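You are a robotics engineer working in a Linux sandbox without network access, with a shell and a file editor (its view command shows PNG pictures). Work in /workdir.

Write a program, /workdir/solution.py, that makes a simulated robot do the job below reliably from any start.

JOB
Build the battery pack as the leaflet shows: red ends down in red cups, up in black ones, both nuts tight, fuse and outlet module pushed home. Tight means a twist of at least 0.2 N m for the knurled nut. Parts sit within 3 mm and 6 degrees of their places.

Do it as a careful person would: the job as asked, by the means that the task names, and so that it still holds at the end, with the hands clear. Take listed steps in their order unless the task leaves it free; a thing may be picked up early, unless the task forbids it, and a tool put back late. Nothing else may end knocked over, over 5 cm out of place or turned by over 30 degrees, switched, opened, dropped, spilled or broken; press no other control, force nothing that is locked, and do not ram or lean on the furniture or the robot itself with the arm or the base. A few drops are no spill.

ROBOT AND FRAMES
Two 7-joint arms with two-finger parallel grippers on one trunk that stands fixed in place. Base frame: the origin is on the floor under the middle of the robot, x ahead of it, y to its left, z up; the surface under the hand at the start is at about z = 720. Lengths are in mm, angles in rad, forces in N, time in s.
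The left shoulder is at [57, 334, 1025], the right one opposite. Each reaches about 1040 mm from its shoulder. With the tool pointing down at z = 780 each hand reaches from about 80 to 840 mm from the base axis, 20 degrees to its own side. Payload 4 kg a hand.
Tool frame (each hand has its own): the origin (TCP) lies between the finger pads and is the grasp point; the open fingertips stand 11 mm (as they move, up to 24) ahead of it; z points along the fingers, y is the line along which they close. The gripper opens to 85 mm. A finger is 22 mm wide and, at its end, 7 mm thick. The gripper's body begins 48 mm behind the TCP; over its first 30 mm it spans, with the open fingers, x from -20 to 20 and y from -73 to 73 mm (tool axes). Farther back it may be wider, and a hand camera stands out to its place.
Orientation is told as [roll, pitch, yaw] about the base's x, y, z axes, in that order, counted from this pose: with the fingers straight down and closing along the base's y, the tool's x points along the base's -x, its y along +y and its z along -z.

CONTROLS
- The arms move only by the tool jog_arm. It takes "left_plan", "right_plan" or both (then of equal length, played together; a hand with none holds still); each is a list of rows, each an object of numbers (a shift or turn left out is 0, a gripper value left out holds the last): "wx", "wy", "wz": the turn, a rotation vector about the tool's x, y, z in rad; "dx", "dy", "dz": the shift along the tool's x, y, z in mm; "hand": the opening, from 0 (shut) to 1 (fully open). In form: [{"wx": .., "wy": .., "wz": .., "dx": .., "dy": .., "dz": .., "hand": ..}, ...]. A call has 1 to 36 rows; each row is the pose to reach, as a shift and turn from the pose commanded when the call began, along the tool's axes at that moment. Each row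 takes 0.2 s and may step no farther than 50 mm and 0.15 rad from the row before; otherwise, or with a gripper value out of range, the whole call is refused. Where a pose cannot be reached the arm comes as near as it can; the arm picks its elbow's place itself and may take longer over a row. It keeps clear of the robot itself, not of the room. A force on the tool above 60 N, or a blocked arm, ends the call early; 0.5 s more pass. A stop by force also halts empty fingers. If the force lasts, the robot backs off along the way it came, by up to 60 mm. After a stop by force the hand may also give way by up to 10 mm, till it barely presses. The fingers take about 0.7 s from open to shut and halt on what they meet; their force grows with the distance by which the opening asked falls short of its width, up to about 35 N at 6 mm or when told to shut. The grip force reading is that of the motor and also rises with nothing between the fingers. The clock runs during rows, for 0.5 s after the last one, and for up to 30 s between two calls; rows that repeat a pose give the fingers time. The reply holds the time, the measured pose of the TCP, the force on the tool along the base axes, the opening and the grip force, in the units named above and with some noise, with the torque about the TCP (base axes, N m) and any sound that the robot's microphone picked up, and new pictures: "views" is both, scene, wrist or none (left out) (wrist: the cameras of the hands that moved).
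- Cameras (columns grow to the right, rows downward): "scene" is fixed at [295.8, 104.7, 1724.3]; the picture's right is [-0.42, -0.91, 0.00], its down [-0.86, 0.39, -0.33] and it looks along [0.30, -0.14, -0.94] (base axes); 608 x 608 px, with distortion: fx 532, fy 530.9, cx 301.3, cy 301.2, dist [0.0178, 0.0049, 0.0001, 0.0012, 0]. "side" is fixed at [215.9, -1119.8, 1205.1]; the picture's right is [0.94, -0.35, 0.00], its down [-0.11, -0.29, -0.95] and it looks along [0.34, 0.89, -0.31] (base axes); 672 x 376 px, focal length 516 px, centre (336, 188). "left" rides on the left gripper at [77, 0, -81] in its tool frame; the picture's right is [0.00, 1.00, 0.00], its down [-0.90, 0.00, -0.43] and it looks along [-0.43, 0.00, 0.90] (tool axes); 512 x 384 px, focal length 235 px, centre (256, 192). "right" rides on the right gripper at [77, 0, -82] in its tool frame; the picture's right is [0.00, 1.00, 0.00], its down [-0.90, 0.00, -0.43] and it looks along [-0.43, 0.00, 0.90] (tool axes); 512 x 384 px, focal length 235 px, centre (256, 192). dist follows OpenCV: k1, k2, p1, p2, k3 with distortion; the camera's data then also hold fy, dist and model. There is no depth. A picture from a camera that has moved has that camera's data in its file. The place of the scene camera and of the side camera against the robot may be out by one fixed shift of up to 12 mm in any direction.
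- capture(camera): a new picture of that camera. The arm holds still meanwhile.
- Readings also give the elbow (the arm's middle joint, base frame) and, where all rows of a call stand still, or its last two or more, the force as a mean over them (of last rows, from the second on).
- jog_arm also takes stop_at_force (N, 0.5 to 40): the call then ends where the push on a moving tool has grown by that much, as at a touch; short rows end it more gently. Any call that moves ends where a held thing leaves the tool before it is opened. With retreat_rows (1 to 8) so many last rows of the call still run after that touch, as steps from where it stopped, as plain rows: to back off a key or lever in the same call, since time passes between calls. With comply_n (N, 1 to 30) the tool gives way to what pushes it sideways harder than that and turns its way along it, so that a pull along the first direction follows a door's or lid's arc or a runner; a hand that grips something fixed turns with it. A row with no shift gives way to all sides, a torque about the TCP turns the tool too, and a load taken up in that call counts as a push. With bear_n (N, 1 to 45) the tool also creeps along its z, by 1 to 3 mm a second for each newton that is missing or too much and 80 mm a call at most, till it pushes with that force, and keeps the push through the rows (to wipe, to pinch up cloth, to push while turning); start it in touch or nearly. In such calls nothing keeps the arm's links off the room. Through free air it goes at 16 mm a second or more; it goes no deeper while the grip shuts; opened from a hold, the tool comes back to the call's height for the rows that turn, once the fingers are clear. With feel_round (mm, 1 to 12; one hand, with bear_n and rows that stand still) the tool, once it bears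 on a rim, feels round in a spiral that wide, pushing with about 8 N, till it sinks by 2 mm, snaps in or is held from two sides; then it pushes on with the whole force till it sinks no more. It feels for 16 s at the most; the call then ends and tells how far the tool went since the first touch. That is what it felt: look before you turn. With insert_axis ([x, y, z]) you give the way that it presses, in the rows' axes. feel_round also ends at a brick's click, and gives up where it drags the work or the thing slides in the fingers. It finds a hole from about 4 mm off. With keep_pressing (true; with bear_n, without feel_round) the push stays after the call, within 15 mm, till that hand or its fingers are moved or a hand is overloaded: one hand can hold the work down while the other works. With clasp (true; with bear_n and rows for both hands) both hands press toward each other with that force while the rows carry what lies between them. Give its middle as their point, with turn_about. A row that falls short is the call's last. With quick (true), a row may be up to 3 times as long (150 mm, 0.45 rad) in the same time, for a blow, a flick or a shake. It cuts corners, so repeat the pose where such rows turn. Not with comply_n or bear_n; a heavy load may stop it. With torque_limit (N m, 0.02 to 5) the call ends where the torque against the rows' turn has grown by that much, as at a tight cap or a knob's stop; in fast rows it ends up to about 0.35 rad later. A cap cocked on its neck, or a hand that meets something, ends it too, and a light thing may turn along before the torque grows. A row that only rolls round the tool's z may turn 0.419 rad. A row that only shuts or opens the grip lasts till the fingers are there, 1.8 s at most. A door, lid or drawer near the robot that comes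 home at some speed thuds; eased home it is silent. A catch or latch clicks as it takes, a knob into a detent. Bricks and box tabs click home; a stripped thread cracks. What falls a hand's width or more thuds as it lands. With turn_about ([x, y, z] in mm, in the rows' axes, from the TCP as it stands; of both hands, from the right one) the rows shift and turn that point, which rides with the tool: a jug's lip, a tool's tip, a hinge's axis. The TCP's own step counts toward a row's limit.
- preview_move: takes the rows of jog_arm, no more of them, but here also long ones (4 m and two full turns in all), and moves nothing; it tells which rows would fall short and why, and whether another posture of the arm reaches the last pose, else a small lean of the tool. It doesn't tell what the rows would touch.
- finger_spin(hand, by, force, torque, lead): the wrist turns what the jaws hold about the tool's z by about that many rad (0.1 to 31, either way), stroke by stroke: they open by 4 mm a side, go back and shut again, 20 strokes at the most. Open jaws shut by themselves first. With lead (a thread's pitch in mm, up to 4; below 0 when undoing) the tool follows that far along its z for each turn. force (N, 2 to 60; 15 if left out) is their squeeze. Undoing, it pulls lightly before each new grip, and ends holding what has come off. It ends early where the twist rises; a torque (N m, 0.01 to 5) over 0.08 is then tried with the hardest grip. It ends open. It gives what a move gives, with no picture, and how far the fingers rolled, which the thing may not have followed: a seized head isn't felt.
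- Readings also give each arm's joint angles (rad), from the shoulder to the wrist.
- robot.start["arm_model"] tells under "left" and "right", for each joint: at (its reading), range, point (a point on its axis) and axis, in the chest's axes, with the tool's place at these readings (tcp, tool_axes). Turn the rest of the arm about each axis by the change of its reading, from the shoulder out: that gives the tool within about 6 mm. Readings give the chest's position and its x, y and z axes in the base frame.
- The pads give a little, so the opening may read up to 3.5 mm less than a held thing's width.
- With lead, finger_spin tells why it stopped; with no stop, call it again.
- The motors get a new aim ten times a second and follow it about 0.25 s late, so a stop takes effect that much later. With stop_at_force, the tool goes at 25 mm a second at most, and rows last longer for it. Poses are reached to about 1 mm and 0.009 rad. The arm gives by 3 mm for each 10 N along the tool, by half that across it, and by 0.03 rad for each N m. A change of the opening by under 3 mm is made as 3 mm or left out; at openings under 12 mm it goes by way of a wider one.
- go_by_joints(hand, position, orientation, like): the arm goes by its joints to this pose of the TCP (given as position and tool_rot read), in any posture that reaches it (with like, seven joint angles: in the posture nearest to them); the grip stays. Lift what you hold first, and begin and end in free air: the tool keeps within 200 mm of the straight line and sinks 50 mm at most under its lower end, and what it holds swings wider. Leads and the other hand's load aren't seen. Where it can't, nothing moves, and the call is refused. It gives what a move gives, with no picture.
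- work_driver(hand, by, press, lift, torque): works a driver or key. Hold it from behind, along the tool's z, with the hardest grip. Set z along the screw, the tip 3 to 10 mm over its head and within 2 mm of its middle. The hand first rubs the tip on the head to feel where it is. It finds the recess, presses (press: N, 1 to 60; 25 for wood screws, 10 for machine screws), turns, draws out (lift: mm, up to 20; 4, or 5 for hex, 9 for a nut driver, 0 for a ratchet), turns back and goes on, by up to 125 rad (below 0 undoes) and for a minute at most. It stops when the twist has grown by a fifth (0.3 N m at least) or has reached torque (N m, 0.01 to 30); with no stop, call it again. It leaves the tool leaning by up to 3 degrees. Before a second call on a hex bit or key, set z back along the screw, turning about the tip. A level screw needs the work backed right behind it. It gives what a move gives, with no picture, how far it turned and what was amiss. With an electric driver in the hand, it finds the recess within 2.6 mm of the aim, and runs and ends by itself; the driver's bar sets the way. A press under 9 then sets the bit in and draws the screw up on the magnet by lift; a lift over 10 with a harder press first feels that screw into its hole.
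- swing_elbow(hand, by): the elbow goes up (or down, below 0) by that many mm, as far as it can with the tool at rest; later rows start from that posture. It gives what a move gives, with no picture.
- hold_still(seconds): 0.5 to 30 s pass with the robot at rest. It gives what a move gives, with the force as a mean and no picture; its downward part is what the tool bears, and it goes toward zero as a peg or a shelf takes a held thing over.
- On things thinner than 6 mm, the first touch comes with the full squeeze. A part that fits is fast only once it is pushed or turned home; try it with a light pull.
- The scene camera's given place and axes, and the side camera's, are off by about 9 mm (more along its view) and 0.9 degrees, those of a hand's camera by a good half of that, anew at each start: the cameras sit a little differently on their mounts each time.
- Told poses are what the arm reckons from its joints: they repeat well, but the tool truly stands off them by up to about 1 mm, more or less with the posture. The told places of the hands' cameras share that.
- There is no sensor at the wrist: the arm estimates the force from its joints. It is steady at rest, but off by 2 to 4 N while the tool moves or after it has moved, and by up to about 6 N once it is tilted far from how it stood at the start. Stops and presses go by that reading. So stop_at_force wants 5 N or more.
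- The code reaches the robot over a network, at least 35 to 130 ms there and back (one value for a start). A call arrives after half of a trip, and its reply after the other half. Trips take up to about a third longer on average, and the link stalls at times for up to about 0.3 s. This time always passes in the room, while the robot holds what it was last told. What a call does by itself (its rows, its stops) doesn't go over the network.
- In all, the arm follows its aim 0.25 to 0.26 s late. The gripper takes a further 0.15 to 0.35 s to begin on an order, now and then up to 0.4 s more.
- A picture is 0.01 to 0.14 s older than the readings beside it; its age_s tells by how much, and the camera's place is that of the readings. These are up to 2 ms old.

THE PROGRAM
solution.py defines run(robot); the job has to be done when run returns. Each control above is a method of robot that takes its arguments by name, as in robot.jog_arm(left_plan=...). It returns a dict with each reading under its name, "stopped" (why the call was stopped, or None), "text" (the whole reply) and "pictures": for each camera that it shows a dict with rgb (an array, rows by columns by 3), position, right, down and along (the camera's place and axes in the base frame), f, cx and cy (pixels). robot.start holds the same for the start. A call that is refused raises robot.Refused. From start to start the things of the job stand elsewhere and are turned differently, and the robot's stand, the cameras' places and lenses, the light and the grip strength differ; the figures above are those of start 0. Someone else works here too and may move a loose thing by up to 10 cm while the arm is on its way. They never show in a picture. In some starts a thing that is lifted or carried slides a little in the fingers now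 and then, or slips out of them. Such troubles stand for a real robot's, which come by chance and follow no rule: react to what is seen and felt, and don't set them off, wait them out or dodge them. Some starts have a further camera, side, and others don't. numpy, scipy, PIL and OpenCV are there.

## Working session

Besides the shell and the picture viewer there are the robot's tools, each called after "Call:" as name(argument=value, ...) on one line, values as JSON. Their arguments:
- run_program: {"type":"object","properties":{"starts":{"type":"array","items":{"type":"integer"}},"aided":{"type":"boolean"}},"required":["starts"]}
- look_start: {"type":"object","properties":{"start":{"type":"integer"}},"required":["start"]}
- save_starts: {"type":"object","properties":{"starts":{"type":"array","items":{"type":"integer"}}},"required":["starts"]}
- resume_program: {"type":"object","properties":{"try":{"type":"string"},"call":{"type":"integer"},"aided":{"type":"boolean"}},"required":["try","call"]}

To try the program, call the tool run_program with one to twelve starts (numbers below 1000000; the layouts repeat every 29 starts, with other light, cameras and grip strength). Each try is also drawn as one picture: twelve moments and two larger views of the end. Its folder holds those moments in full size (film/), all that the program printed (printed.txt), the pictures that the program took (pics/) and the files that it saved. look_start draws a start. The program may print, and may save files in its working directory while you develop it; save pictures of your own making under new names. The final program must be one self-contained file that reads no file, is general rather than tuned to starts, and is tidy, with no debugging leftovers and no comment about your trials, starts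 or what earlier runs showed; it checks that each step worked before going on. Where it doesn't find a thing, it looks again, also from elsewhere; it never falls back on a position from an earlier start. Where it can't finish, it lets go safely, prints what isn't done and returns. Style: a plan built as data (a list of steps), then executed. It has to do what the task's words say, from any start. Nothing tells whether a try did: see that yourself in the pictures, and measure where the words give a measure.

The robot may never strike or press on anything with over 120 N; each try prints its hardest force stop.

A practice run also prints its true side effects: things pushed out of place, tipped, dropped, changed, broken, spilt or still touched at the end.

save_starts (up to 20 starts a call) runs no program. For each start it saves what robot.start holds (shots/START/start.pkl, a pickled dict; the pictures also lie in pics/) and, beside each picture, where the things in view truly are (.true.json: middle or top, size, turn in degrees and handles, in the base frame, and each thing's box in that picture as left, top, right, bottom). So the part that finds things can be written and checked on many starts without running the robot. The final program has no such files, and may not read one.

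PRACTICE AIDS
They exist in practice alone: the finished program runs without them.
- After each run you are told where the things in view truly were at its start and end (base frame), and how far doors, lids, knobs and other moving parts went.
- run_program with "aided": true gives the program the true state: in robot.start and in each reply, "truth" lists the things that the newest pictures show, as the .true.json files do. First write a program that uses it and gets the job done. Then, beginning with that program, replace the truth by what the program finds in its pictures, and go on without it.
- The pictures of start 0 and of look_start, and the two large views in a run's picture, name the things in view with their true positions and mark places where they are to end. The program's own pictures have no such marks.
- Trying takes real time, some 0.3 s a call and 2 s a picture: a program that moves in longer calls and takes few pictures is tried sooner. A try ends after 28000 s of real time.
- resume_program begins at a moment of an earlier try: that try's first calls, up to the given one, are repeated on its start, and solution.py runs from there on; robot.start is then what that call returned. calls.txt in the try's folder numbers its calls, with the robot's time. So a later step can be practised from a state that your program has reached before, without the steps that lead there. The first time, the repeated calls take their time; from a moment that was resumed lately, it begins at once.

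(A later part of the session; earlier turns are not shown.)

```bash
cd /workdir/dev; cat t33.py; cat mock.py | head -70; ls ../shots | tr '\n' ' '
```

```text
from t30 import *
def check(s,S):
    T=truth(s%29); bad=[]
    for t in T:
        d=min(norm(th.middle[:2]-t['centre'][:2]) for th in S.things)
        if d>4 and not any(w in t['name'] for w in ('mat','leaflet','stand')): bad.append((t['name'],np.round(t['centre']).tolist(),round(d)))
    return bad
def run_of(s):
    import os
    for r in sorted(glob.glob('/workdir/runs/*_start%d'%s))[::-1]:
        if os.path.exists(r+'/views.pkl') and r.split('/')[-1][:3] not in ('011','012','014') and int(r.split('/')[-1][:3])>=13: return r.split('/')[-1]
if __name__=='__main__':
  for s in eval(sys.argv[1]):
    V=views_of(run_of(s),range(1,13)) if s>=0 else load('006_start%d'%(-s%100))[0]; t=time.process_time(); S=Scene(); L=abs(s)%100%29 if s<0 else s%29
    S.take_in(V,[])
    t=time.process_time()-t
    sc={}
    for th in S.things: a=agreement(traces_of(th,V,Solids(S.solids(th)),4)); sc.setdefault(th.shape.name,[]).append((merit(a),*a))
    print(s,'cpu %.0f'%t,[x.name for x in S.missing(PARTS)],check(L,S),' '.join('%s %.2f'%(k[:4],min(v)[0])+('(%.2f,%.2f)'%min(v)[1:] if min(v)[0]<.56 else '') for k,v in sorted(sc.items())),flush=True)
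    if not S.missing(PARTS): pickle.dump((S.mat.pose,S.fixtures,[(t.shape.name,t.pose,t.askew) for t in S.things]),open('S%d.pkl'%L,'wb'))
from lib import *
SH={s.name:s for s in PARTS}
def scene_of(s):
    S=Scene(); V,M=load('006_start%d'%s); S.take_in(V); return S
import os
def cached(s):
    f='S%d.pkl'%s
    if not os.path.exists(f):
        S=scene_of(s); pickle.dump((S.mat.pose,S.fixtures,[(t.shape.name,t.pose,t.askew) for t in S.things]),open(f,'wb'))
    m,fx,th=pickle.load(open(f,'rb')); S=Scene(); S.mat=Thing(MAT,m); S.fixtures=fx
    for n,p,a in th: t=Thing(SH[n],p); t.askew=a; S.things.append(t)
    S.pack=[S.one(BASE)]; return S
class R: pass
def mock(s,S,verbose=False,only=None):
    r=R(); r.start=pickle.load(open(f'/workdir/shots/{s}/start.pkl','rb')); body=Body(r); out=[]; tt=0; n=0
    for step in PLAN:
        if only and not any(o in step.name for o in only):
            t=next(t for t in S.things if t.shape is step.shape and t not in S.pack); t.pose=S.one(step.host).pose@step.offset; S.pack.append(t); continue
        seq=''
        for k in range(8):
            seat=S.one(step.host).pose@step.offset
            t0=time.time(); mv=Router(body,S,step,seat,[]).next_move([t for t in S.things if t.shape is step.shape and t not in S.pack]); dt=time.time()-t0; tt+=dt; n+=1
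            if mv is NO_MOVE: seq+=' FAIL'; break
            a=mv.arm; tilt=angle(mv.tool[:3,2],-Z)
            seq+=' %s%s'%(a.name[0].upper(),{'fetch':'f','hand_over':'>','park':'p','deliver':'s','push':'!'}[mv.kind])+('%.0f'%tilt if tilt>1 and mv.kind!='hand_over' else '')+('(%.1f)'%mv.cost if k==0 else '')+('[%.0fs]'%dt if dt>4 else '')
            if verbose: print(step.name,mv.kind,a.name,mv.tool[:3,3].round(),mv.tool[:3,2],mv.width,'%.2f %.1fs'%(mv.cost,dt))
            if mv.kind=='fetch': t=mv.thing; S.things.remove(t); t.pose=squared(t.shape,inv(mv.tool)@t.pose,mv.width); a.load=t; a.width=mv.width
            elif mv.kind=='hand_over': b=body.other(a); t=a.load; a.load=None; t.pose=inv(mv.taking)@t.pose; b.load=t; b.width=mv.width
            else:
                t=a.load; a.load=None; t.pose=mv.tool@t.pose; S.things.append(t)
                if mv.kind=='deliver': S.pack.append(t); t.pose=seat; break
        if 'FAIL' in seq or k==7:
            t=next((a.load for a in body.arms if a.load),None) or next(t for t in S.things if t.shape is step.shape and t not in S.pack)
            seq+=' at %s'%t.pose[:3].round(2).tolist()
            for a in body.arms: a.load=None
            t.pose=seat; S.pack.append(t)
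            if t not in S.things: S.things.append(t)
        out.append(step.name[:6]+':'+seq)
    print(s,'base y %.0f'%S.one(BASE).middle[1],'moves',n,'time %.0f'%tt,' | '.join(out),flush=True)
if __name__=='__main__':
    for s in eval(sys.argv[1]): mock(s,cached(s),'v' in sys.argv,[a for a in sys.argv[2:] if a!='v'])
0 1 10 11 12 13 14 15 16 17 18 19 2 20 21 22 23 24 25 26 27 28 29 3 30 31 32 33 34 35 36 37 38 39 4 5 6 7 8 9 
```

```bash
cd /workdir/dev; export OMP_NUM_THREADS=1 OPENBLAS_NUM_THREADS=1; (python t33.py "list(range(61,76))" > o1.txt 2>&1 &) ; python t33.py "[76,77,78,79,87,88,89]+list(range(51,58))" > o2.txt 2>&1; sleep 20; cut -c1-260 o1.txt o2.txt
```

```text
Still running in the background as job /tmp/bash_jobs.1000/89985b8654b3 (pid 2828).
```

```bash
cd /workdir; sed -n 130,260p src/10_geometry.py; cat src/20_shapes.py
```

```text
    def bounds(self):
        return (self.centres - self.extent).min(0), (self.centres + self.extent).max(0)

    def near(self, low, high):
        return np.flatnonzero(((self.centres + self.extent > low) & (self.centres - self.extent < high)).all(1))

    def local(self, points, which):
        return (points[None] - self.centres[which, None]) @ self.axes[which]

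    def distance(self, points, cap=15.0):
        """Signed distance from each point to the nearest solid, `cap` at most."""
        least = np.full(len(points), float(cap))
        if not len(points):
            return least
        for i in self.near(points.min(0) - cap, points.max(0) + cap):
            close = np.flatnonzero((np.abs(points - self.centres[i]) < self.extent[i] + cap).all(1))
            q = np.abs((points[close] - self.centres[i]) @ self.axes[i])
            if self.round[i]:
                q = np.c_[np.hypot(q[:, 0], q[:, 1]) - self.half[i, 0], q[:, 2] - self.half[i, 2]]
            else:
                q = q - self.half[i]
            least[close] = np.minimum(least[close], norm(np.maximum(q, 0), axis=1) + np.minimum(q.max(1), 0))
        return least

    def cover(self, points, eye, grow=0.0):
        """At what share of the way from each point to the eye its ray leaves the last solid (grown by `grow`); 0 for none."""
        if not len(points):
            return np.zeros(0)
        which = self.near(np.minimum(points.min(0), eye) - 5, np.maximum(points.max(0), eye) + 5)
        start = self.local(points, which)
        ray = self.local(eye[None], which) - start
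        ray[np.abs(ray) < 1e-9] = 1e-9
        half = np.maximum(self.half[which, None] + grow, 1e-3)
        a, b = (-half - start) / ray, (half - start) / ray
        enter, leave = np.minimum(a, b).max(2), np.maximum(a, b).min(2)
        square = (ray[..., :2] ** 2).sum(2)
        middle = -(ray[..., :2] * start[..., :2]).sum(2) / square
        spread = middle ** 2 - ((start[..., :2] ** 2).sum(2) - half[..., 0] ** 2) / square
        spread = np.sign(spread) * np.sqrt(np.abs(spread))
        is_round = self.round[which, None]
        enter = np.where(is_round, np.maximum(enter, middle - spread), enter)
        leave = np.minimum(np.where(is_round, np.minimum(leave, middle + spread), leave), 1)
        return np.where(enter < leave, leave, 0).max(0, initial=0)

    def hides(self, points, eye, grow=0.0):
        return self.cover(points, eye, grow) > 0


def circle(radius, z=0.0, step=2.0):
    """Rows of point, tangent and inward direction round a level circle."""
    a = spaced(0, 2 * np.pi, min(step / radius, 0.6))
    c, s, o = np.cos(a), np.sin(a), np.zeros_like(a)
    return np.c_[radius * c, radius * s, z + o, -s, c, o, -c, -s, o]


def line(a, b, inward, step=2.0):
    """Rows of point, tangent and inward direction along a line."""
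    a, b = np.array(a, float), np.array(b, float)
    length = norm(b - a)
    trim = min(1.0, length / 4)
    t = spaced(trim, length - trim, max(step, length / 40))[:, None]
    return np.c_[a + t * unit(b - a), 0 * t + unit(b - a), 0 * t + unit(inward)]


def carried(T, rows):
    """Rows of a point and some directions, moved by T."""
    out = (rows.reshape(-1, 3) @ T[:3, :3].T).reshape(rows.shape)
    out[:, :3] += T[:3, 3]
    return out


def solid_edges(solid):
    """The edges of a solid, one array of rows for each."""
    h = solid.half
    if solid.round:
        edges = [circle(h[0], z) for z in (-h[2], h[2])]
        for rows in edges:
            rows[:, 6:] = unit(-rows[:, :3] / h ** 2)
    else:
        corners = [np.array(c) for c in itertools.product((-1, 1), repeat=3)]
        edges = [line(a * h, b * h, -a - b) for a, b in itertools.combinations(corners, 2) if (a != b).sum() == 1]
    return [carried(solid.frame, rows) for rows in edges]


def rounded(rows, radii, eye):
    """Where an eye sees the samples of square edges, if these are rounded to some radii."""
    points, tangents, inward = np.hsplit(rows, 3)
    normals = unit(np.cross(tangents, eye - points))
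    slant = (normals * inward).sum(1, keepdims=True)
    outward = np.where(np.abs(slant) > 0.5 ** 0.5, -np.sign(slant) * normals, -inward)
    return np.c_[points + radii[:, None] * (2 ** 0.5 * inward + outward), tangents, inward]


def solid_flanks(solid, eye):
    """The two straight outlines that a cylinder shows to an eye."""
    x, y, _ = (eye - solid.frame[:3, 3]) @ solid.frame[:3, :3]
    radius, _, half = solid.half
    if np.hypot(x, y) < 1.05 * radius:
        return []
    turns = np.arctan2(y, x) + np.array([-1, 1]) * np.arccos(radius / np.hypot(x, y))
    feet = radius * np.c_[np.cos(turns), np.sin(turns), [0, 0]]
    return [carried(solid.frame, line(foot - half * Z, foot + half * Z, -foot)) for foot in feet]


def solid_skin(solid, step):
    """Rows of point and outward normal, spread over the surface of a solid."""
    h, rows = solid.half, []
    if solid.round:
        ring = circle(h[0], 0, step)[:, :3]
        rows += [np.c_[ring + z * Z, ring / h[0]] for z in spaced(-h[2], h[2], step)]
        disc = np.vstack([circle(r, 0, step)[:, :3] for r in spaced(0, h[0], step)])
        rows += [np.c_[disc + side * h[2] * Z, 0 * disc + side * Z] for side in (-1, 1)]
    else:
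        for k, side in itertools.product(range(3), (-1, 1)):
            points = grid(*([side * h[k]] if i == k else spaced(-h[i], h[i], step) for i in range(3)))
            rows.append(np.c_[points, 0 * points + side * np.eye(3)[k]])
    return carried(solid.frame, np.vstack(rows))


def solid_hull(solid, step):
    """Points on the surface of a solid, its edges and corners among them."""
    spans = [np.linspace(-h, h, int(np.ceil(2 * h / step)) + 1) for h in solid.half]
    if solid.round:
        ring = circle(solid.half[0], 0, step)[:, :3]
        points = np.vstack([ring + z * Z for z in spans[2]] + [ring / 2 + z * Z for z in spans[2][[0, -1]]])
    else:
        points = grid(*spans)
        points = points[(np.abs(points) > solid.half - 1e-6).any(1)]
    return apply(solid.frame, points)


# ---------------------------------------------------------------------------
# Shapes. Each has its origin under its middle, and lies as it does in the
# finished pack, whose long axis is y.
# ---------------------------------------------------------------------------

COLOURS = (None, "mat", "wood", "blue", "red", "green", "yellow", "orange", "copper",
           "white", "ivory", "grey", "metal", "knurl", "black")
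TABLE_HEIGHT = 720.0
MAT_THICKNESS = 12.0


def bore(x, y, z, radius, colour):
    """The rim of a round hole, or of a spot, in a level face of the given colour."""
    return carried(shift(x, y), circle(radius, z) * np.repeat([1, 1, -1], 3)), colour


def slot(x, y, z, length, width, colour):
    """The rim of an oblong hole in a level face of the given colour."""
    corners = [np.array([i * length / 2, j * width / 2, 0]) for i, j in ((1, 1), (-1, 1), (-1, -1), (1, -1))]
    rows = [line(corners[i - 1], corners[i], corners[i - 1] + corners[i]) for i in range(4)]
    return carried(shift(x, y, z), np.vstack(rows)), colour


UPRIGHT, UPSIDE_DOWN, ON_SIDE, ON_END = np.eye(4), turn(Y, 180), turn(Y, 90), turn(X, 90)
ROUND = 0


class Shape:
    """Solids, the bulkiest first, and face marks, with the samples by which the cameras know them.

    `rests` are the ways it can lie; `fold` is how often it repeats in a turn about its z (ROUND: always);
    `reversible`: it may be turned end over end; `handle` tells by which solid it is held, if not by all;
    `fillet` is the radius to which the twelve edges of its first solid are rounded.
    """

    def __init__(self, name, solids, marks=(), rests=(UPRIGHT,), fold=2, step=3.0, reversible=False, handle=None,
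                 fillet=0.0):
        self.name, self.solids, self.rests, self.fold, self.fillet = name, solids, rests, fold, fillet
        self.body, self.handle = Solids(solids), Solids(solids if handle is None else [solids[handle]])
        self.low, self.high = self.body.bounds()
        self.middle, self.radius = (self.low + self.high) / 2, norm(self.high - self.low) / 2
        self.twins = np.array([about(self.middle, way) @ turn(Z, yaw) for way in (UPRIGHT, UPSIDE_DOWN)[:1 + reversible]
                               for yaw in np.arange(0, 360, 15 if fold == ROUND else 360 / fold)])
        self.edges = [(rows, s.colour) for s in solids for rows in solid_edges(s)] + list(marks)
        skins = [solid_skin(s, step) for s in solids]
        skin = np.vstack(skins)
        colour = np.concatenate([np.full(len(rows), COLOURS.index(s.colour)) for rows, s in zip(skins, solids)])
        bare = self.body.distance(skin[:, :3] + 0.3 * skin[:, 3:]) > 0.1
        self.skin, self.skin_colour = skin[bare & (colour > 0)], colour[bare & (colour > 0)]
        self.main_colour = np.bincount(self.skin_colour).argmax()
        self.probes = np.random.default_rng(0).permutation(len(self.skin))[:64]
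        self.hull = np.vstack([solid_hull(s, step) for s in solids])

    def outline(self, eye):
        """Edge samples as seen from an eye: their rows, their colours and the edge that each lies on."""
        edges = self.edges + [(rows, s.colour) for s in self.solids if s.round for rows in solid_flanks(s, eye)]
        counts = [len(rows) for rows, _ in edges]
        colours = np.repeat([COLOURS.index(colour) for _, colour in edges], counts)
        return np.vstack([rows for rows, _ in edges]), colours, np.repeat(np.arange(len(edges)), counts)

    def resting(self, rest, x, y, yaw, floor):
        """Its pose when it lies in that way on a level floor, with its middle over x, y."""
        turned = turn(Z, yaw) @ rest @ pose(-self.middle)
        return shift(x, y, floor - apply(turned, self.hull)[:, 2].min()) @ turned

    def yaws(self, rest, step):
        """The turns about the vertical that differ when it lies in that way."""
        if abs(rest[2, 2]) < 0.5:
            return spaced(0, 360, step)
        return np.zeros(1) if self.fold == ROUND else spaced(0, 360 / self.fold, step)


RINGS = [(x, y) for x in (40, 115) for y in (180, 235, 290, 345)]
MAT = Shape(
    "mat",
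    [box(0, 0, 340, 800, 0, 12, "mat"), cylinder(-110, -170, 8, 12, 31, "white")]
    + [cylinder(x, y, 14.4, 12, 24.5, "white") for x, y in RINGS]
    + [cylinder(-75, y, 2.8, 12, 26) for y in (285, 345)],
    [bore(x, y, 24.5, 9.8, "white") for x, y in RINGS],
    fold=1, step=8,
)
LEAFLET_FOOT = Shape("leaflet", [box(0, 0, 8, 420, 0, 1, "white")], step=6)
CUPS = [(x, y, colour) for y, colour in ((40.5, "black"), (13.5, "red"), (-13.5, "black"), (-40.5, "red"))
        for x in (18, -18)]
RODS = (78, -78)
BOARD_TOP, ROD_TOP = 90.0, 104.5
BASE = Shape(
    "base",
    [box(0, 0, 80, 190, 0, 9.7, "grey")]
    + [cylinder(x, y, 12.5, 9.7, 22.5, colour) for x, y, colour in CUPS]
    + [cylinder(0, y, 3, 9.7, ROD_TOP) for y in RODS],
    [bore(x, y, 22.2, 9.5, colour) for x, y, colour in CUPS],
    fold=1, step=5,
)
CELL = Shape(
    "cell",
    [cylinder(0, 0, 8.9, 0.3, 52.4, "green"), cylinder(0, 0, 9, 52.4, 64.2, "red"),
     cylinder(0, 0, 4, 64.2, 65), cylinder(0, 0, 7.6, 0, 0.3)],
    rests=(UPRIGHT, UPSIDE_DOWN, ON_SIDE), fold=ROUND,
)
SLEEVE = Shape(
    "sleeve", [cylinder(0, 0, 8, 0, 55, "metal")], [bore(0, 0, z, 4, "metal") for z in (0, 55)],
    rests=(UPRIGHT, ON_SIDE), fold=ROUND, reversible=True,
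)
PINS = ((4.5, 40.5), (-4.5, 40.5), (0, 13.5), (0, -13.5), (4.5, -40.5), (-4.5, -40.5))
HOLDER = Shape(
    "holder",
    [box(0, 0, 59, 180, 0, 10, "yellow")] + [cylinder(0, y, 9, 10, 20, "yellow") for y in RODS]
    + [cylinder(x, y, 1.5, 10, 24) for x, y in PINS],
    [bore(x, y, 10, 9.8, "yellow") for x, y, _ in CUPS] + [bore(0, y, 20, 3.4, "yellow") for y in RODS],
    step=5, handle=0,
)
RED_LINK, BLACK_LINK, BLUE_LINK = (
    Shape(
        colour + " link",
        [box(0, 0, 56, width, 0.3, 10, colour)] + [box(x, 0, 18, width - 3, 0, 0.3, "copper") for x in (-18, 18)],
        [bore(side * x, side * y, z, 2.2, colour) for side in (-1, 1) for z in (0.3, 10)],
        rests=(UPRIGHT, UPSIDE_DOWN, ON_END), step=2 + width / 24, handle=0,
    )
    for colour, width, x, y in (("red", 24, 4.5, 0), ("black", 24, 4.5, 0), ("blue", 51, 0, 13.5))
)
FUSE_SOCKET, OUTLET_SOCKET = (0, 27, 24), (0, -18, 18)
BOARD = Shape(
    "board",
    [box(0, 0, 57, 180, 0, 5.3, "green"), box(0, 27, 24, 26, 5.3, 24, "black"), box(0, -18, 36, 44, 5.3, 17.8, "black")],
    [bore(0, y, 5.3, 3.4, "green") for y in RODS],
    fold=1, step=5, handle=2,
)
NUT = Shape(
    "nut", [cylinder(0, 0, 13, 3, 15, "knurl"), cylinder(0, 0, 7, 0, 3)],
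    [bore(0, 0, z, 3, "metal") for z in (0, 15)],
    rests=(UPRIGHT, UPSIDE_DOWN, ON_SIDE), fold=ROUND, step=2, handle=0,
)
FUSE = Shape(
    "fuse", [box(0, 0, 16, 21.8, 0, 15, "orange"), cylinder(0, 0, 2.6, -16, 0, "metal")],
    rests=(ON_SIDE, ON_END, UPSIDE_DOWN), step=2, handle=0, fillet=1.9,
)
OUTLET = Shape(
    "outlet",
    [box(0, 0, 30, 36, 0, 21, "ivory")] + [cylinder(x, y, 1.2, -9, 0) for x in (-8, 8) for y in (-10, 10)],
    [slot(x, 0, 21, 5, 12, "ivory") for x in (-4.5, 4.5)],
    rests=(UPRIGHT, UPSIDE_DOWN, ON_SIDE, ON_END), handle=0, fillet=1.9,
)


def fingertip(opening):
    """How far the fingertips stand ahead of the TCP."""
    return np.sqrt(57.5 ** 2 - (opening / 2 - 5.7) ** 2) - 33.1


def pads(opening):
    tip = fingertip(opening)
    return [box(0, side * (opening / 2 + 3.75), 22, 7.5, tip - 37.5, tip, "black") for side in (-1, 1)]


def pad_outlines(opening):
    """The pads as the hand's own camera sees them: their bevels leave only these edges sharp."""
    shape, tip = Shape("pads", pads(opening), step=10), fingertip(opening)
    shape.body, shape.edges = Solids([]), []
    for side in (-1, 1):
        for a, b, inward, step, colour in (
            ((-10.25, 0, -32), (-10.25, 0, -3), (1, 1, 0), 1, "black"),
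            ((-8, 0, -0.25), (7, 0, -0.25), (0, 1, -1), 1, "black"),
            ((11, 0.5, -2.8), (11, 6.5, -2.8), (-1, 0, -1), 0.4, "black"),
            ((11, 1.8, -34), (11, 1.8, -5), -Y, 2, None),
            ((11, 7, -34), (11, 7, -4), -Y, 2, None),
        ):
            rows = carried(shift(0, opening / 2, tip), line(a, b, inward, step))
            shape.edges.append((rows * np.tile([1, side, 1], 3), colour))
    return shape


def gripper(opening):
    """The solids of a hand, in its tool frame."""
    tip, half = fingertip(opening), opening / 2
    backs = [(18, 5, 13, 5, 22), (20, 5, 19, 22, 36), (28, 1, 32, 36, 58)]
    fingers = [box(0, side * (half + (inner + outer) / 2), wide, outer - inner, tip - last, tip - first)
               for wide, inner, outer, first, last in backs for side in (-1, 1)]
    return pads(opening) + fingers + [
        *(box(0, side * (half + 15), 40, 30, tip - 70, tip - 46) for side in (-1, 1)),
        box(0, 0, 40, 124 + opening / 4, -95, min(tip - 58, -55)),
        cylinder(0, 0, 40, -200, -72),
        cylinder(0, 0, 48, -355, -200),
        box(-42, 0, 26, 42, -132, -82),
        box(83, 0, 40, 34, -118, -80),
        box(62, 0, 50, 90, -178, -112),
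    ]
```

```bash
cd /workdir; cat src/30_vision.py
```

```text
# ---------------------------------------------------------------------------
# Vision. Shapes are laid over the pictures of the hand cameras and moved
# until their edges and colours agree with them.
# ---------------------------------------------------------------------------

MAT_COLOUR = np.array([0.43, 0.58, 0.69], np.float32)
FAR = 1500.0


def sample(image, pixels, method=cv2.INTER_LINEAR):
    """Image values at an array of (column, row) pairs; 0 outside the image."""
    flat = np.asarray(pixels, np.float32).reshape(-1, 2)
    padded = np.full((-(-max(len(flat), 1) // 1024) * 1024, 2), -9, np.float32)
    padded[:len(flat)] = flat
    values = cv2.remap(image, padded.reshape(-1, 1024, 2), None, method)
    return values.reshape((-1,) + image.shape[2:])[:len(flat)].reshape(pixels.shape[:-1] + image.shape[2:])


def colour_gain(rgb, usual):
    """The factors that give the mat its standard colour in a picture; the usual ones where it shows too little of it."""
    image = rgb[::3, ::3].astype(np.float32) / 255
    hue, saturation, value = cv2.split(cv2.cvtColor(image, cv2.COLOR_RGB2HSV))
    mat = (hue > 188) & (hue < 222) & (saturation > 0.2) & (value > 0.25)
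    if mat.mean() < 0.06:
        return usual
    red, green, blue = np.median(image[mat], axis=0)
    return MAT_COLOUR / np.array([red, green, blue if blue < 0.98 else max(blue, 1.19 * green)], np.float32)


def colour_maps(image, gain):
    """For each of COLOURS, how well each pixel of a balanced picture agrees with it, from 0 to 255."""
    hue, saturation, value = cv2.split(cv2.cvtColor(cv2.GaussianBlur(image, (0, 0), 0.5), cv2.COLOR_RGB2HSV))
    overexposed = ramp(value / gain[0], 0.8, 0.9)

    def tint(middle, width, soft, pale, rich):
        off = np.abs((hue - middle + 180) % 360 - 180)
        return ramp(off, width + soft, width) * ramp(saturation, pale, rich) * ramp(value, 0.06, 0.12)

    plain = ramp(saturation, 0.30, 0.20)
    ripple = cv2.GaussianBlur(np.abs(value - cv2.GaussianBlur(value, (0, 0), 1.5)), (0, 0), 2)
    grey, tan = plain * ramp(value, 0.1, 0.2), tint(42, 14, 8, 0.1, 0.2) * ramp(saturation, 0.56, 0.42)
    maps = {
        None: np.full_like(hue, 0.6),
        "mat": tint(205, 9, 7, 0.17, 0.27),
        "wood": tint(32, 10, 8, 0.2, 0.3) * ramp(saturation, 0.66, 0.58),
        "blue": tint(230, 15, 4, 0.15, 0.25),
        "red": tint(358, 11, 6, 0.15, 0.3),
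        "green": tint(128, 30, 20, 0.15, 0.3),
        "yellow": np.maximum(tint(50, 8, 6, 0.3, 0.42), tint(58, 7, 5, 0.14, 0.24)),
        "orange": np.maximum(tint(21, 7, 5, 0.48, 0.6), 0.9 * overexposed * tint(24, 9, 3, 0.33, 0.43)),
        "copper": np.maximum(tint(30, 14, 8, 0.15, 0.25), 0.7 * plain * ramp(value, 0.6, 0.8)),
        "white": plain * ramp(value, 0.3, 0.45),
        "ivory": np.maximum(plain * ramp(value, 0.2, 0.4), 0.7 * tan * ramp(value, 0.7, 0.55)),
        "grey": grey,
        "metal": np.maximum(grey, 0.4 * tan),
        "knurl": np.maximum(np.maximum(grey, 0.6 * tan), ramp(ripple, 0.025, 0.05)),
        "black": ramp(saturation * value, 0.12, 0.07) * ramp(value, 0.62, 0.48),
    }
    return np.vstack([np.uint8(255 * maps[colour] + 0.5) for colour in COLOURS])


class Thing:
    """Something with a pose that pictures can correct: a part, a camera on its mount, the error of a view."""

    def __init__(self, shape=None, place=None):
        self.shape, self.pose = shape, np.eye(4) if place is None else place
        self.askew, self.gripped, self.seat, self.evidence = False, None, None, 0.0

    @property
    def middle(self):
        return apply(self.pose, self.shape.middle)

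    @property
    def solids(self):
        return moved(self.pose, self.shape.solids)


class Mount(Thing):
    """A hand camera: its pose in the tool frame, and the factors that balance its colours."""

    def __init__(self, place):
        super().__init__(None, place)
        self.gain = np.ones(3, np.float32)


class View:
    """One picture of a hand camera, with the pose of the tool and the opening at that moment."""

    def __init__(self, picture, mount, tool, opening):
        self.mount, self.tool, self.opening, self.error = mount, tool, opening, Thing()
        self.focal, self.centre = picture["f"], np.array([picture["cx"], picture["cy"]]) - 0.5
        mount.gain = colour_gain(picture["rgb"], mount.gain)
        image = picture["rgb"].astype(np.float32) / 255 * mount.gain
        self.size = np.array(image.shape[1::-1])
        self.colours = colour_maps(image, mount.gain)
        smooth = cv2.GaussianBlur(image, (0, 0), 0.6)
        across, down = (cv2.Scharr(smooth, cv2.CV_32F, *order, scale=1 / 32) for order in ((1, 0), (0, 1)))
        self.tensor = np.dstack([np.einsum("ijk,ijk->ij", a, b)
                                 for a, b in ((across, across), (across, down), (down, down))])
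        self.faint = max(0.025, 3 * float(np.sqrt(np.median(self.tensor[::4, ::4, 0]))))
        self.cover_hand()

    @property
    def hand(self):
        """Where the tool truly was."""
        return self.tool @ self.error.pose

    @property
    def frame(self):
        return self.hand @ self.mount.pose

    def pixels(self, local):
        return local[..., :2] / np.maximum(local[..., 2:], 5) * self.focal + self.centre

    def project(self, points):
        return self.pixels(apply(inv(self.frame), points))

    def cover_hand(self, load=()):
        """Marks the pixels that the hand's own fingers, the solids of its load and the picture's border leave free."""
        self.free = 1 - self.stencil(moved(self.hand, gripper(self.opening)[:11] + list(load)), 2)
        self.free[:4] = self.free[-4:] = self.free[:, :4] = self.free[:, -4:] = 0

    def stencil(self, solids, grow):
        """The pixels that some solids cover, grown by so many."""
        covered = np.zeros(self.size[::-1], np.uint8)
        for solid in solids:
            local = apply(inv(self.frame), solid_hull(solid, 40))
            if (local[:, 2] > 10).any():
                pixels = self.pixels(local[local[:, 2] > 10]).round().astype(np.int32)
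                cv2.fillConvexPoly(covered, cv2.convexHull(pixels), 1)
        return cv2.dilate(covered, np.ones((2 * grow + 1,) * 2, np.uint8))

    def backdrop(self, solids):
        """For each pixel: how deep the view is free of some known solids, and how well they account for its colour."""
        depth, explained = np.float32(FAR) * self.free, np.zeros(self.free.shape, np.float32)
        for solid in solids:
            row, column = np.nonzero(self.stencil([solid], 2) & self.free)
            ends = apply(self.frame, FAR * np.c_[(np.c_[column, row] - self.centre) / self.focal, np.ones(len(row))])
            met = FAR * (1 - Solids([solid]).cover(ends, self.frame[:3, 3], 0.3))
            row, column, met = (values[met < depth[row, column]] for values in (row, column, met))
            depth[row, column] = met
            explained[row, column] = self.colours[COLOURS.index(solid.colour) * self.size[1] + row, column] / 255 if solid.colour else 1
        return depth, cv2.dilate(explained, np.ones((3, 3), np.uint8))

    def shows(self, pixels):
        return sample(self.free, pixels, cv2.INTER_NEAREST) > 0

    def colour(self, pixels, colours):
        """How well the pixels agree with the colours; these are indices that broadcast against them."""
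        lookup = np.clip(pixels, 0, self.size - 1)
        lookup[..., 1] += colours * self.size[1]
        return sample(self.colours, lookup) / np.float32(255)

    def contrast(self, pixels, normals, method=cv2.INTER_LINEAR):
        """The strength of the edges that cross the given normals at the pixels."""
        xx, xy, yy = np.moveaxis(sample(self.tensor, pixels, method), -1, 0)
        a, b = normals[:, :1], normals[:, 1:]
        return np.maximum(a * a * xx + 2 * a * b * xy + b * b * yy, 0) / np.sqrt(np.maximum(xx + yy, 1e-6))


class Trace:
    """What one view should show of one thing: its visible edge samples and surface samples."""

    def __init__(self, view, thing, others=None, carried_along=False, most=450):
        self.view, self.thing, self.carried_along = view, thing, carried_along
        shape, place = thing.shape, self.place()
        eye = apply(inv(place), view.frame[:3, 3])

        def visible(points):
            world = apply(place, points)
            seen = view.shows(view.project(world)) if shape.name != "pads" else np.ones(len(points), bool)
            seen[seen] = ~shape.body.hides(points[seen], eye, -0.12)
            if others is not None:
                seen[seen] = ~others.hides(world[seen], view.frame[:3, 3], -0.12)
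            return np.flatnonzero(seen)

        rows, colours, edges = shape.outline(eye)
        keep = visible(rows[:, :3])
        keep = keep[np.linspace(0, len(keep) - 1, min(len(keep), most)).astype(int)]
        self.rows, self.row_colour = rounded(rows[keep], shape.fillet * (edges[keep] < 12), eye), colours[keep]
        facing = (unit(eye - shape.skin[:, :3]) * shape.skin[:, 3:]).sum(1)
        front = np.flatnonzero(facing > 0.2)
        keep = front[visible(shape.skin[front, :3])]
        self.share = facing[keep].sum() / max(facing[front].sum(), 1e-6)
        keep = keep[np.linspace(0, len(keep) - 1, min(len(keep), most // 3)).astype(int)]
        self.skin, self.skin_colour = shape.skin[keep, :3], shape.skin_colour[keep]
        self.facing = facing[keep] / (np.bincount(self.skin_colour)[self.skin_colour] + 15)
        self.scale = view.focal / norm(eye - shape.middle)
        self.weight = self.share * min(self.scale, 1.5) ** 2

    def place(self):
        """The thing's pose in the base frame. One that the hand carries along has its pose in the tool frame."""
        return self.view.hand @ self.thing.pose if self.carried_along else self.thing.pose

    def laid(self):
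        """The edge samples in the camera's frame, their pixels, and their normals there, which point inward."""
        rows = carried(inv(self.view.frame) @ self.place(), self.rows)
        pixels = self.view.pixels(rows[:, :3])
        along, inward = (self.view.pixels(rows[:, :3] + 0.1 * rows[:, i:i + 3]) - pixels for i in (3, 6))
        normals = unit(along[:, ::-1] * [1, -1])
        return rows[:, :3], pixels, normals * np.where((normals * inward).sum(1) < 0, -1, 1)[:, None]

    def support(self, pixels, normals, contrast):
        """How much the picture speaks for the edges at the pixels (samples by trials)."""
        inside = self.view.colour(pixels + 1.4 * normals[:, None], self.row_colour[:, None])
        return contrast / (contrast + 2 * self.view.faint) * (0.25 + 0.75 * inside)

    def rate(self, motions):
        """A score for each of some motions of the thing, given as 4 x 4 matrices in the base frame."""
        normals, scores = self.laid()[2], []
        for into in batches(inv(self.view.frame) @ motions @ self.place(), 250):
            edge, skin = (self.view.pixels(np.einsum("mij,nj->nmi", into[:, :3, :3], points, optimize=True) + into[:, :3, 3])
                          for points in (self.rows[:, :3], self.skin))
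            edges = self.support(edge, normals, self.view.contrast(edge, normals)).sum(0) / max(len(self.rows), 1)
            colours = self.facing @ self.view.colour(skin, self.skin_colour[:, None])
            scores.append(edges + 0.5 * colours / max(self.facing.sum(), 1e-6))
        return np.concatenate(scores)

    def match(self, reach):
        """For each sample: its point, the gradient of its distance from the picture's edge, that distance, a weight."""
        local, pixels, normals = self.laid()
        steps = np.arange(-reach - 1, reach + 1.1, 0.5)
        across = pixels[:, None] + steps[:, None] * normals[:, None]
        contrast = self.view.contrast(across, normals, cv2.INTER_CUBIC)
        inner = contrast[:, 2:-2]
        peaks = (inner >= contrast[:, 1:-3]) & (inner > contrast[:, 3:-1])
        support = peaks * self.support(across[:, 2:-2], normals, inner)
        best = (support * np.exp(-0.7 * (steps[2:-2] / reach) ** 2)).argmax(1)
        each = np.arange(len(best))
        before, top, after = (contrast[each, best + i] for i in (0, 2, 4))
        found = steps[best + 2] + np.clip(0.5 * (before - after) / np.minimum(before - 2 * top + after, -1e-6), -1, 1)
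        depth = local[:, 2:]
        gradient = np.c_[normals, -(normals * local[:, :2] / depth).sum(1)] * self.view.focal / depth
        points, directions = np.hsplit(carried(self.view.frame, np.c_[local, gradient]), 2)
        return points, directions, -found, support[each, best] ** 2

    def agreement(self):
        """The shares of the edges and of the colours that the picture bears out."""
        _, _, distance, weight = self.match(1.5)
        edges = (ramp(weight, 0.01, 0.12) * np.exp(-0.5 * (distance / 0.9) ** 2)).sum() / max(len(weight), 1)
        colours = self.view.colour(self.view.project(apply(self.place(), self.skin)), self.skin_colour)
        return np.array([edges, self.facing @ colours / max(self.facing.sum(), 1e-6)])


class Freedom:
    """Lets a fit move some things as one: `spread` is how far they may be off (mm, degrees) in the axes of `frame`.

    `off` is the motion by which they have been moved already.
    """

    def __init__(self, things, frame, spread, off=np.eye(4)):
        self.things, self.frame = things, frame
        self.spread = np.array(spread, float) * np.repeat([1, np.pi / 180], 3) + 1e-9
        self.state = untwist(off) / self.spread

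    def step(self, by):
        self.state = self.state + by
        for thing in self.things:
            thing.pose = self.frame @ twist(by * self.spread) @ inv(self.frame) @ thing.pose

    def lever(self, trace):
        """The frame (in the base frame) in which it moves the trace's samples against the picture, and the sense."""
        view = trace.view
        if trace.thing in self.things:
            return (view.hand @ self.frame if trace.carried_along else self.frame), 1
        if view.mount in self.things or (view.error in self.things and not trace.carried_along):
            return view.tool @ self.frame, -1
        return None


def adjust(traces, freedoms, reaches):
    """Moves what is free until the traces' edges lie on those of the pictures, seeking ever nearer by."""
    size = 6 * len(freedoms)
    for reach in reaches:
        terms = []
        for trace in traces:
            points, directions, distance, weight = trace.match(reach)
            columns, slopes = [], []
            for i, freedom in enumerate(freedoms):
                lever = freedom.lever(trace)
                if lever is not None:
                    point, direction = np.hsplit(carried(inv(lever[0]), np.c_[points, directions]), 2)
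                    slopes.append(lever[1] * np.c_[direction, np.cross(point, direction)] * freedom.spread)
                    columns += range(6 * i, 6 * i + 6)
            if columns:
                terms.append((columns, np.hstack(slopes), distance, weight))
        state, step = np.concatenate([freedom.state for freedom in freedoms]), np.zeros(size)
        for tolerance in (reach / 2, reach / 3, reach / 4):
            matrix, vector = np.eye(size), state.copy()
            for columns, slope, distance, weight in terms:
                trust = 2 * weight / (1 + ((distance + slope @ step[columns]) / tolerance) ** 2)
                matrix[np.ix_(columns, columns)] += slope.T @ (slope * trust[:, None])
                vector[columns] += slope.T @ (trust * distance)
            step = -np.linalg.solve(matrix, vector)
        for freedom, by in zip(freedoms, step.reshape(-1, 6)):
            freedom.step(by)


def motions(frame, *spans):
    """Motions for every combination of shifts (mm) and turns (degrees) in the axes of a frame."""
    rows = grid(*spans)
    local = np.tile(np.eye(4), (len(rows), 1, 1))
    local[:, :3, :3], local[:, :3, 3] = Rotation.from_rotvec(rows[:, 3:], degrees=True).as_matrix(), rows[:, :3]
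    return frame @ local @ inv(frame)


def either_way(far, step):
    return np.arange(-int(far / step), int(far / step) + 1) * float(step)


def agreement(traces):
    """Edge and colour agreement over some traces, the nearer and fuller ones counting more."""
    weights = np.array([trace.weight for trace in traces])
    return weights @ np.array([trace.agreement() for trace in traces]).reshape(-1, 2) / max(weights.sum(), 1e-6)
```

```bash
cd /workdir/dev; cut -c1-260 o1.txt o2.txt
```

```text
61 cpu 39 [] [] base 0.66 blac 0.87 blue 0.91 boar 0.79 cell 0.57 fuse 0.66 hold 0.72 nut 0.68 outl 0.84 red  0.88 slee 0.85
62 cpu 45 [] [] base 0.65 blac 0.77 blue 0.87 boar 0.73 cell 0.60 fuse 0.66 hold 0.74 nut 0.78 outl 0.80 red  0.92 slee 0.77
63 cpu 43 [] [] base 0.68 blac 0.87 blue 0.91 boar 0.80 cell 0.62 fuse 0.70 hold 0.68 nut 0.84 outl 0.86 red  0.89 slee 0.69
64 cpu 62 [] [] base 0.60 blac 0.81 blue 0.85 boar 0.72 cell 0.46(0.60,0.61) fuse 0.53(0.63,0.74) hold 0.71 nut 0.73 outl 0.78 red  0.89 slee 0.70
65 cpu 40 [] [] base 0.66 blac 0.81 blue 0.91 boar 0.73 cell 0.59 fuse 0.68 hold 0.74 nut 0.84 outl 0.90 red  0.87 slee 0.81
66 cpu 38 [] [] base 0.67 blac 0.90 blue 0.90 boar 0.75 cell 0.62 fuse 0.67 hold 0.75 nut 0.83 outl 0.87 red  0.92 slee 0.65
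67 cpu 38 [] [] base 0.66 blac 0.82 blue 0.91 boar 0.78 cell 0.65 fuse 0.66 hold 0.72 nut 0.80 outl 0.87 red  0.88 slee 0.57
68 cpu 41 [] [] base 0.65 blac 0.74 blue 0.91 boar 0.70 cell 0.60 fuse 0.62 hold 0.74 nut 0.83 outl 0.83 red  0.86 slee 0.85
69 cpu 40 [] [] base 0.66 blac 0.58 blue 0.84 boar 0.74 cell 0.61 fuse 0.59 hold 0.69 nut 0.80 outl 0.82 red  0.85 slee 0.69
70 cpu 57 [] [] base 0.66 blac 0.75 blue 0.77 boar 0.74 cell 0.58 fuse 0.44(0.59,0.58) hold 0.63 nut 0.74 outl 0.85 red  0.84 slee 0.82
71 cpu 29 [] [] base 0.67 blac 0.85 blue 0.86 boar 0.74 cell 0.60 fuse 0.61 hold 0.72 nut 0.83 outl 0.83 red  0.84 slee 0.80
72 cpu 26 [] [] base 0.67 blac 0.86 blue 0.90 boar 0.76 cell 0.66 fuse 0.64 hold 0.75 nut 0.85 outl 0.86 red  0.92 slee 0.72
73 cpu 30 [] [] base 0.68 blac 0.80 blue 0.90 boar 0.74 cell 0.64 fuse 0.65 hold 0.74 nut 0.83 outl 0.88 red  0.86 slee 0.79
74 cpu 30 [] [] base 0.66 blac 0.78 blue 0.85 boar 0.74 cell 0.67 fuse 0.63 hold 0.73 nut 0.76 outl 0.82 red  0.85 slee 0.79
76 cpu 33 [] [] base 0.67 blac 0.83 blue 0.87 boar 0.76 cell 0.67 fuse 0.75 hold 0.74 nut 0.78 outl 0.85 red  0.93 slee 0.84
77 cpu 198 ['base', 'holder', 'board', 'cell', 'cell', 'cell', 'cell', 'cell', 'cell', 'cell', 'cell', 'red link', 'blue link', 'black link', 'sleeve', 'sleeve'] [('lithium cell', [588.0, 300.0, 764.0], 469), ('lithium cell', [641.0, 196.0, 764.0], 353), ('lit
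78 cpu 39 [] [] base 0.68 blac 0.84 blue 0.92 boar 0.79 cell 0.65 fuse 0.68 hold 0.74 nut 0.85 outl 0.80 red  0.90 slee 0.82
79 cpu 40 [] [] base 0.66 blac 0.80 blue 0.87 boar 0.75 cell 0.63 fuse 0.58 hold 0.73 nut 0.68 outl 0.84 red  0.88 slee 0.85
87 cpu 71 [] [] base 0.64 blac 0.87 blue 0.87 boar 0.75 cell 0.57 fuse 0.49(0.66,0.59) hold 0.60 nut 0.82 outl 0.83 red  0.90 slee 0.79
88 cpu 37 [] [] base 0.68 blac 0.83 blue 0.87 boar 0.74 cell 0.62 fuse 0.68 hold 0.74 nut 0.76 outl 0.72 red  0.90 slee 0.84
89 cpu 27 [] [] base 0.65 blac 0.76 blue 0.89 boar 0.73 cell 0.65 fuse 0.55(0.68,0.68) hold 0.74 nut 0.82 outl 0.64 red  0.86 slee 0.85
51 cpu 29 [] [] base 0.68 blac 0.83 blue 0.90 boar 0.77 cell 0.61 fuse 0.73 hold 0.74 nut 0.82 outl 0.88 red  0.92 slee 0.84
52 cpu 28 [] [] base 0.68 blac 0.89 blue 0.90 boar 0.73 cell 0.69 fuse 0.75 hold 0.76 nut 0.79 outl 0.84 red  0.90 slee 0.85
53 cpu 51 [] [] base 0.64 blac 0.88 blue 0.91 boar 0.75 cell 0.47(0.56,0.73) fuse 0.68 hold 0.67 nut 0.68 outl 0.80 red  0.89 slee 0.77
```

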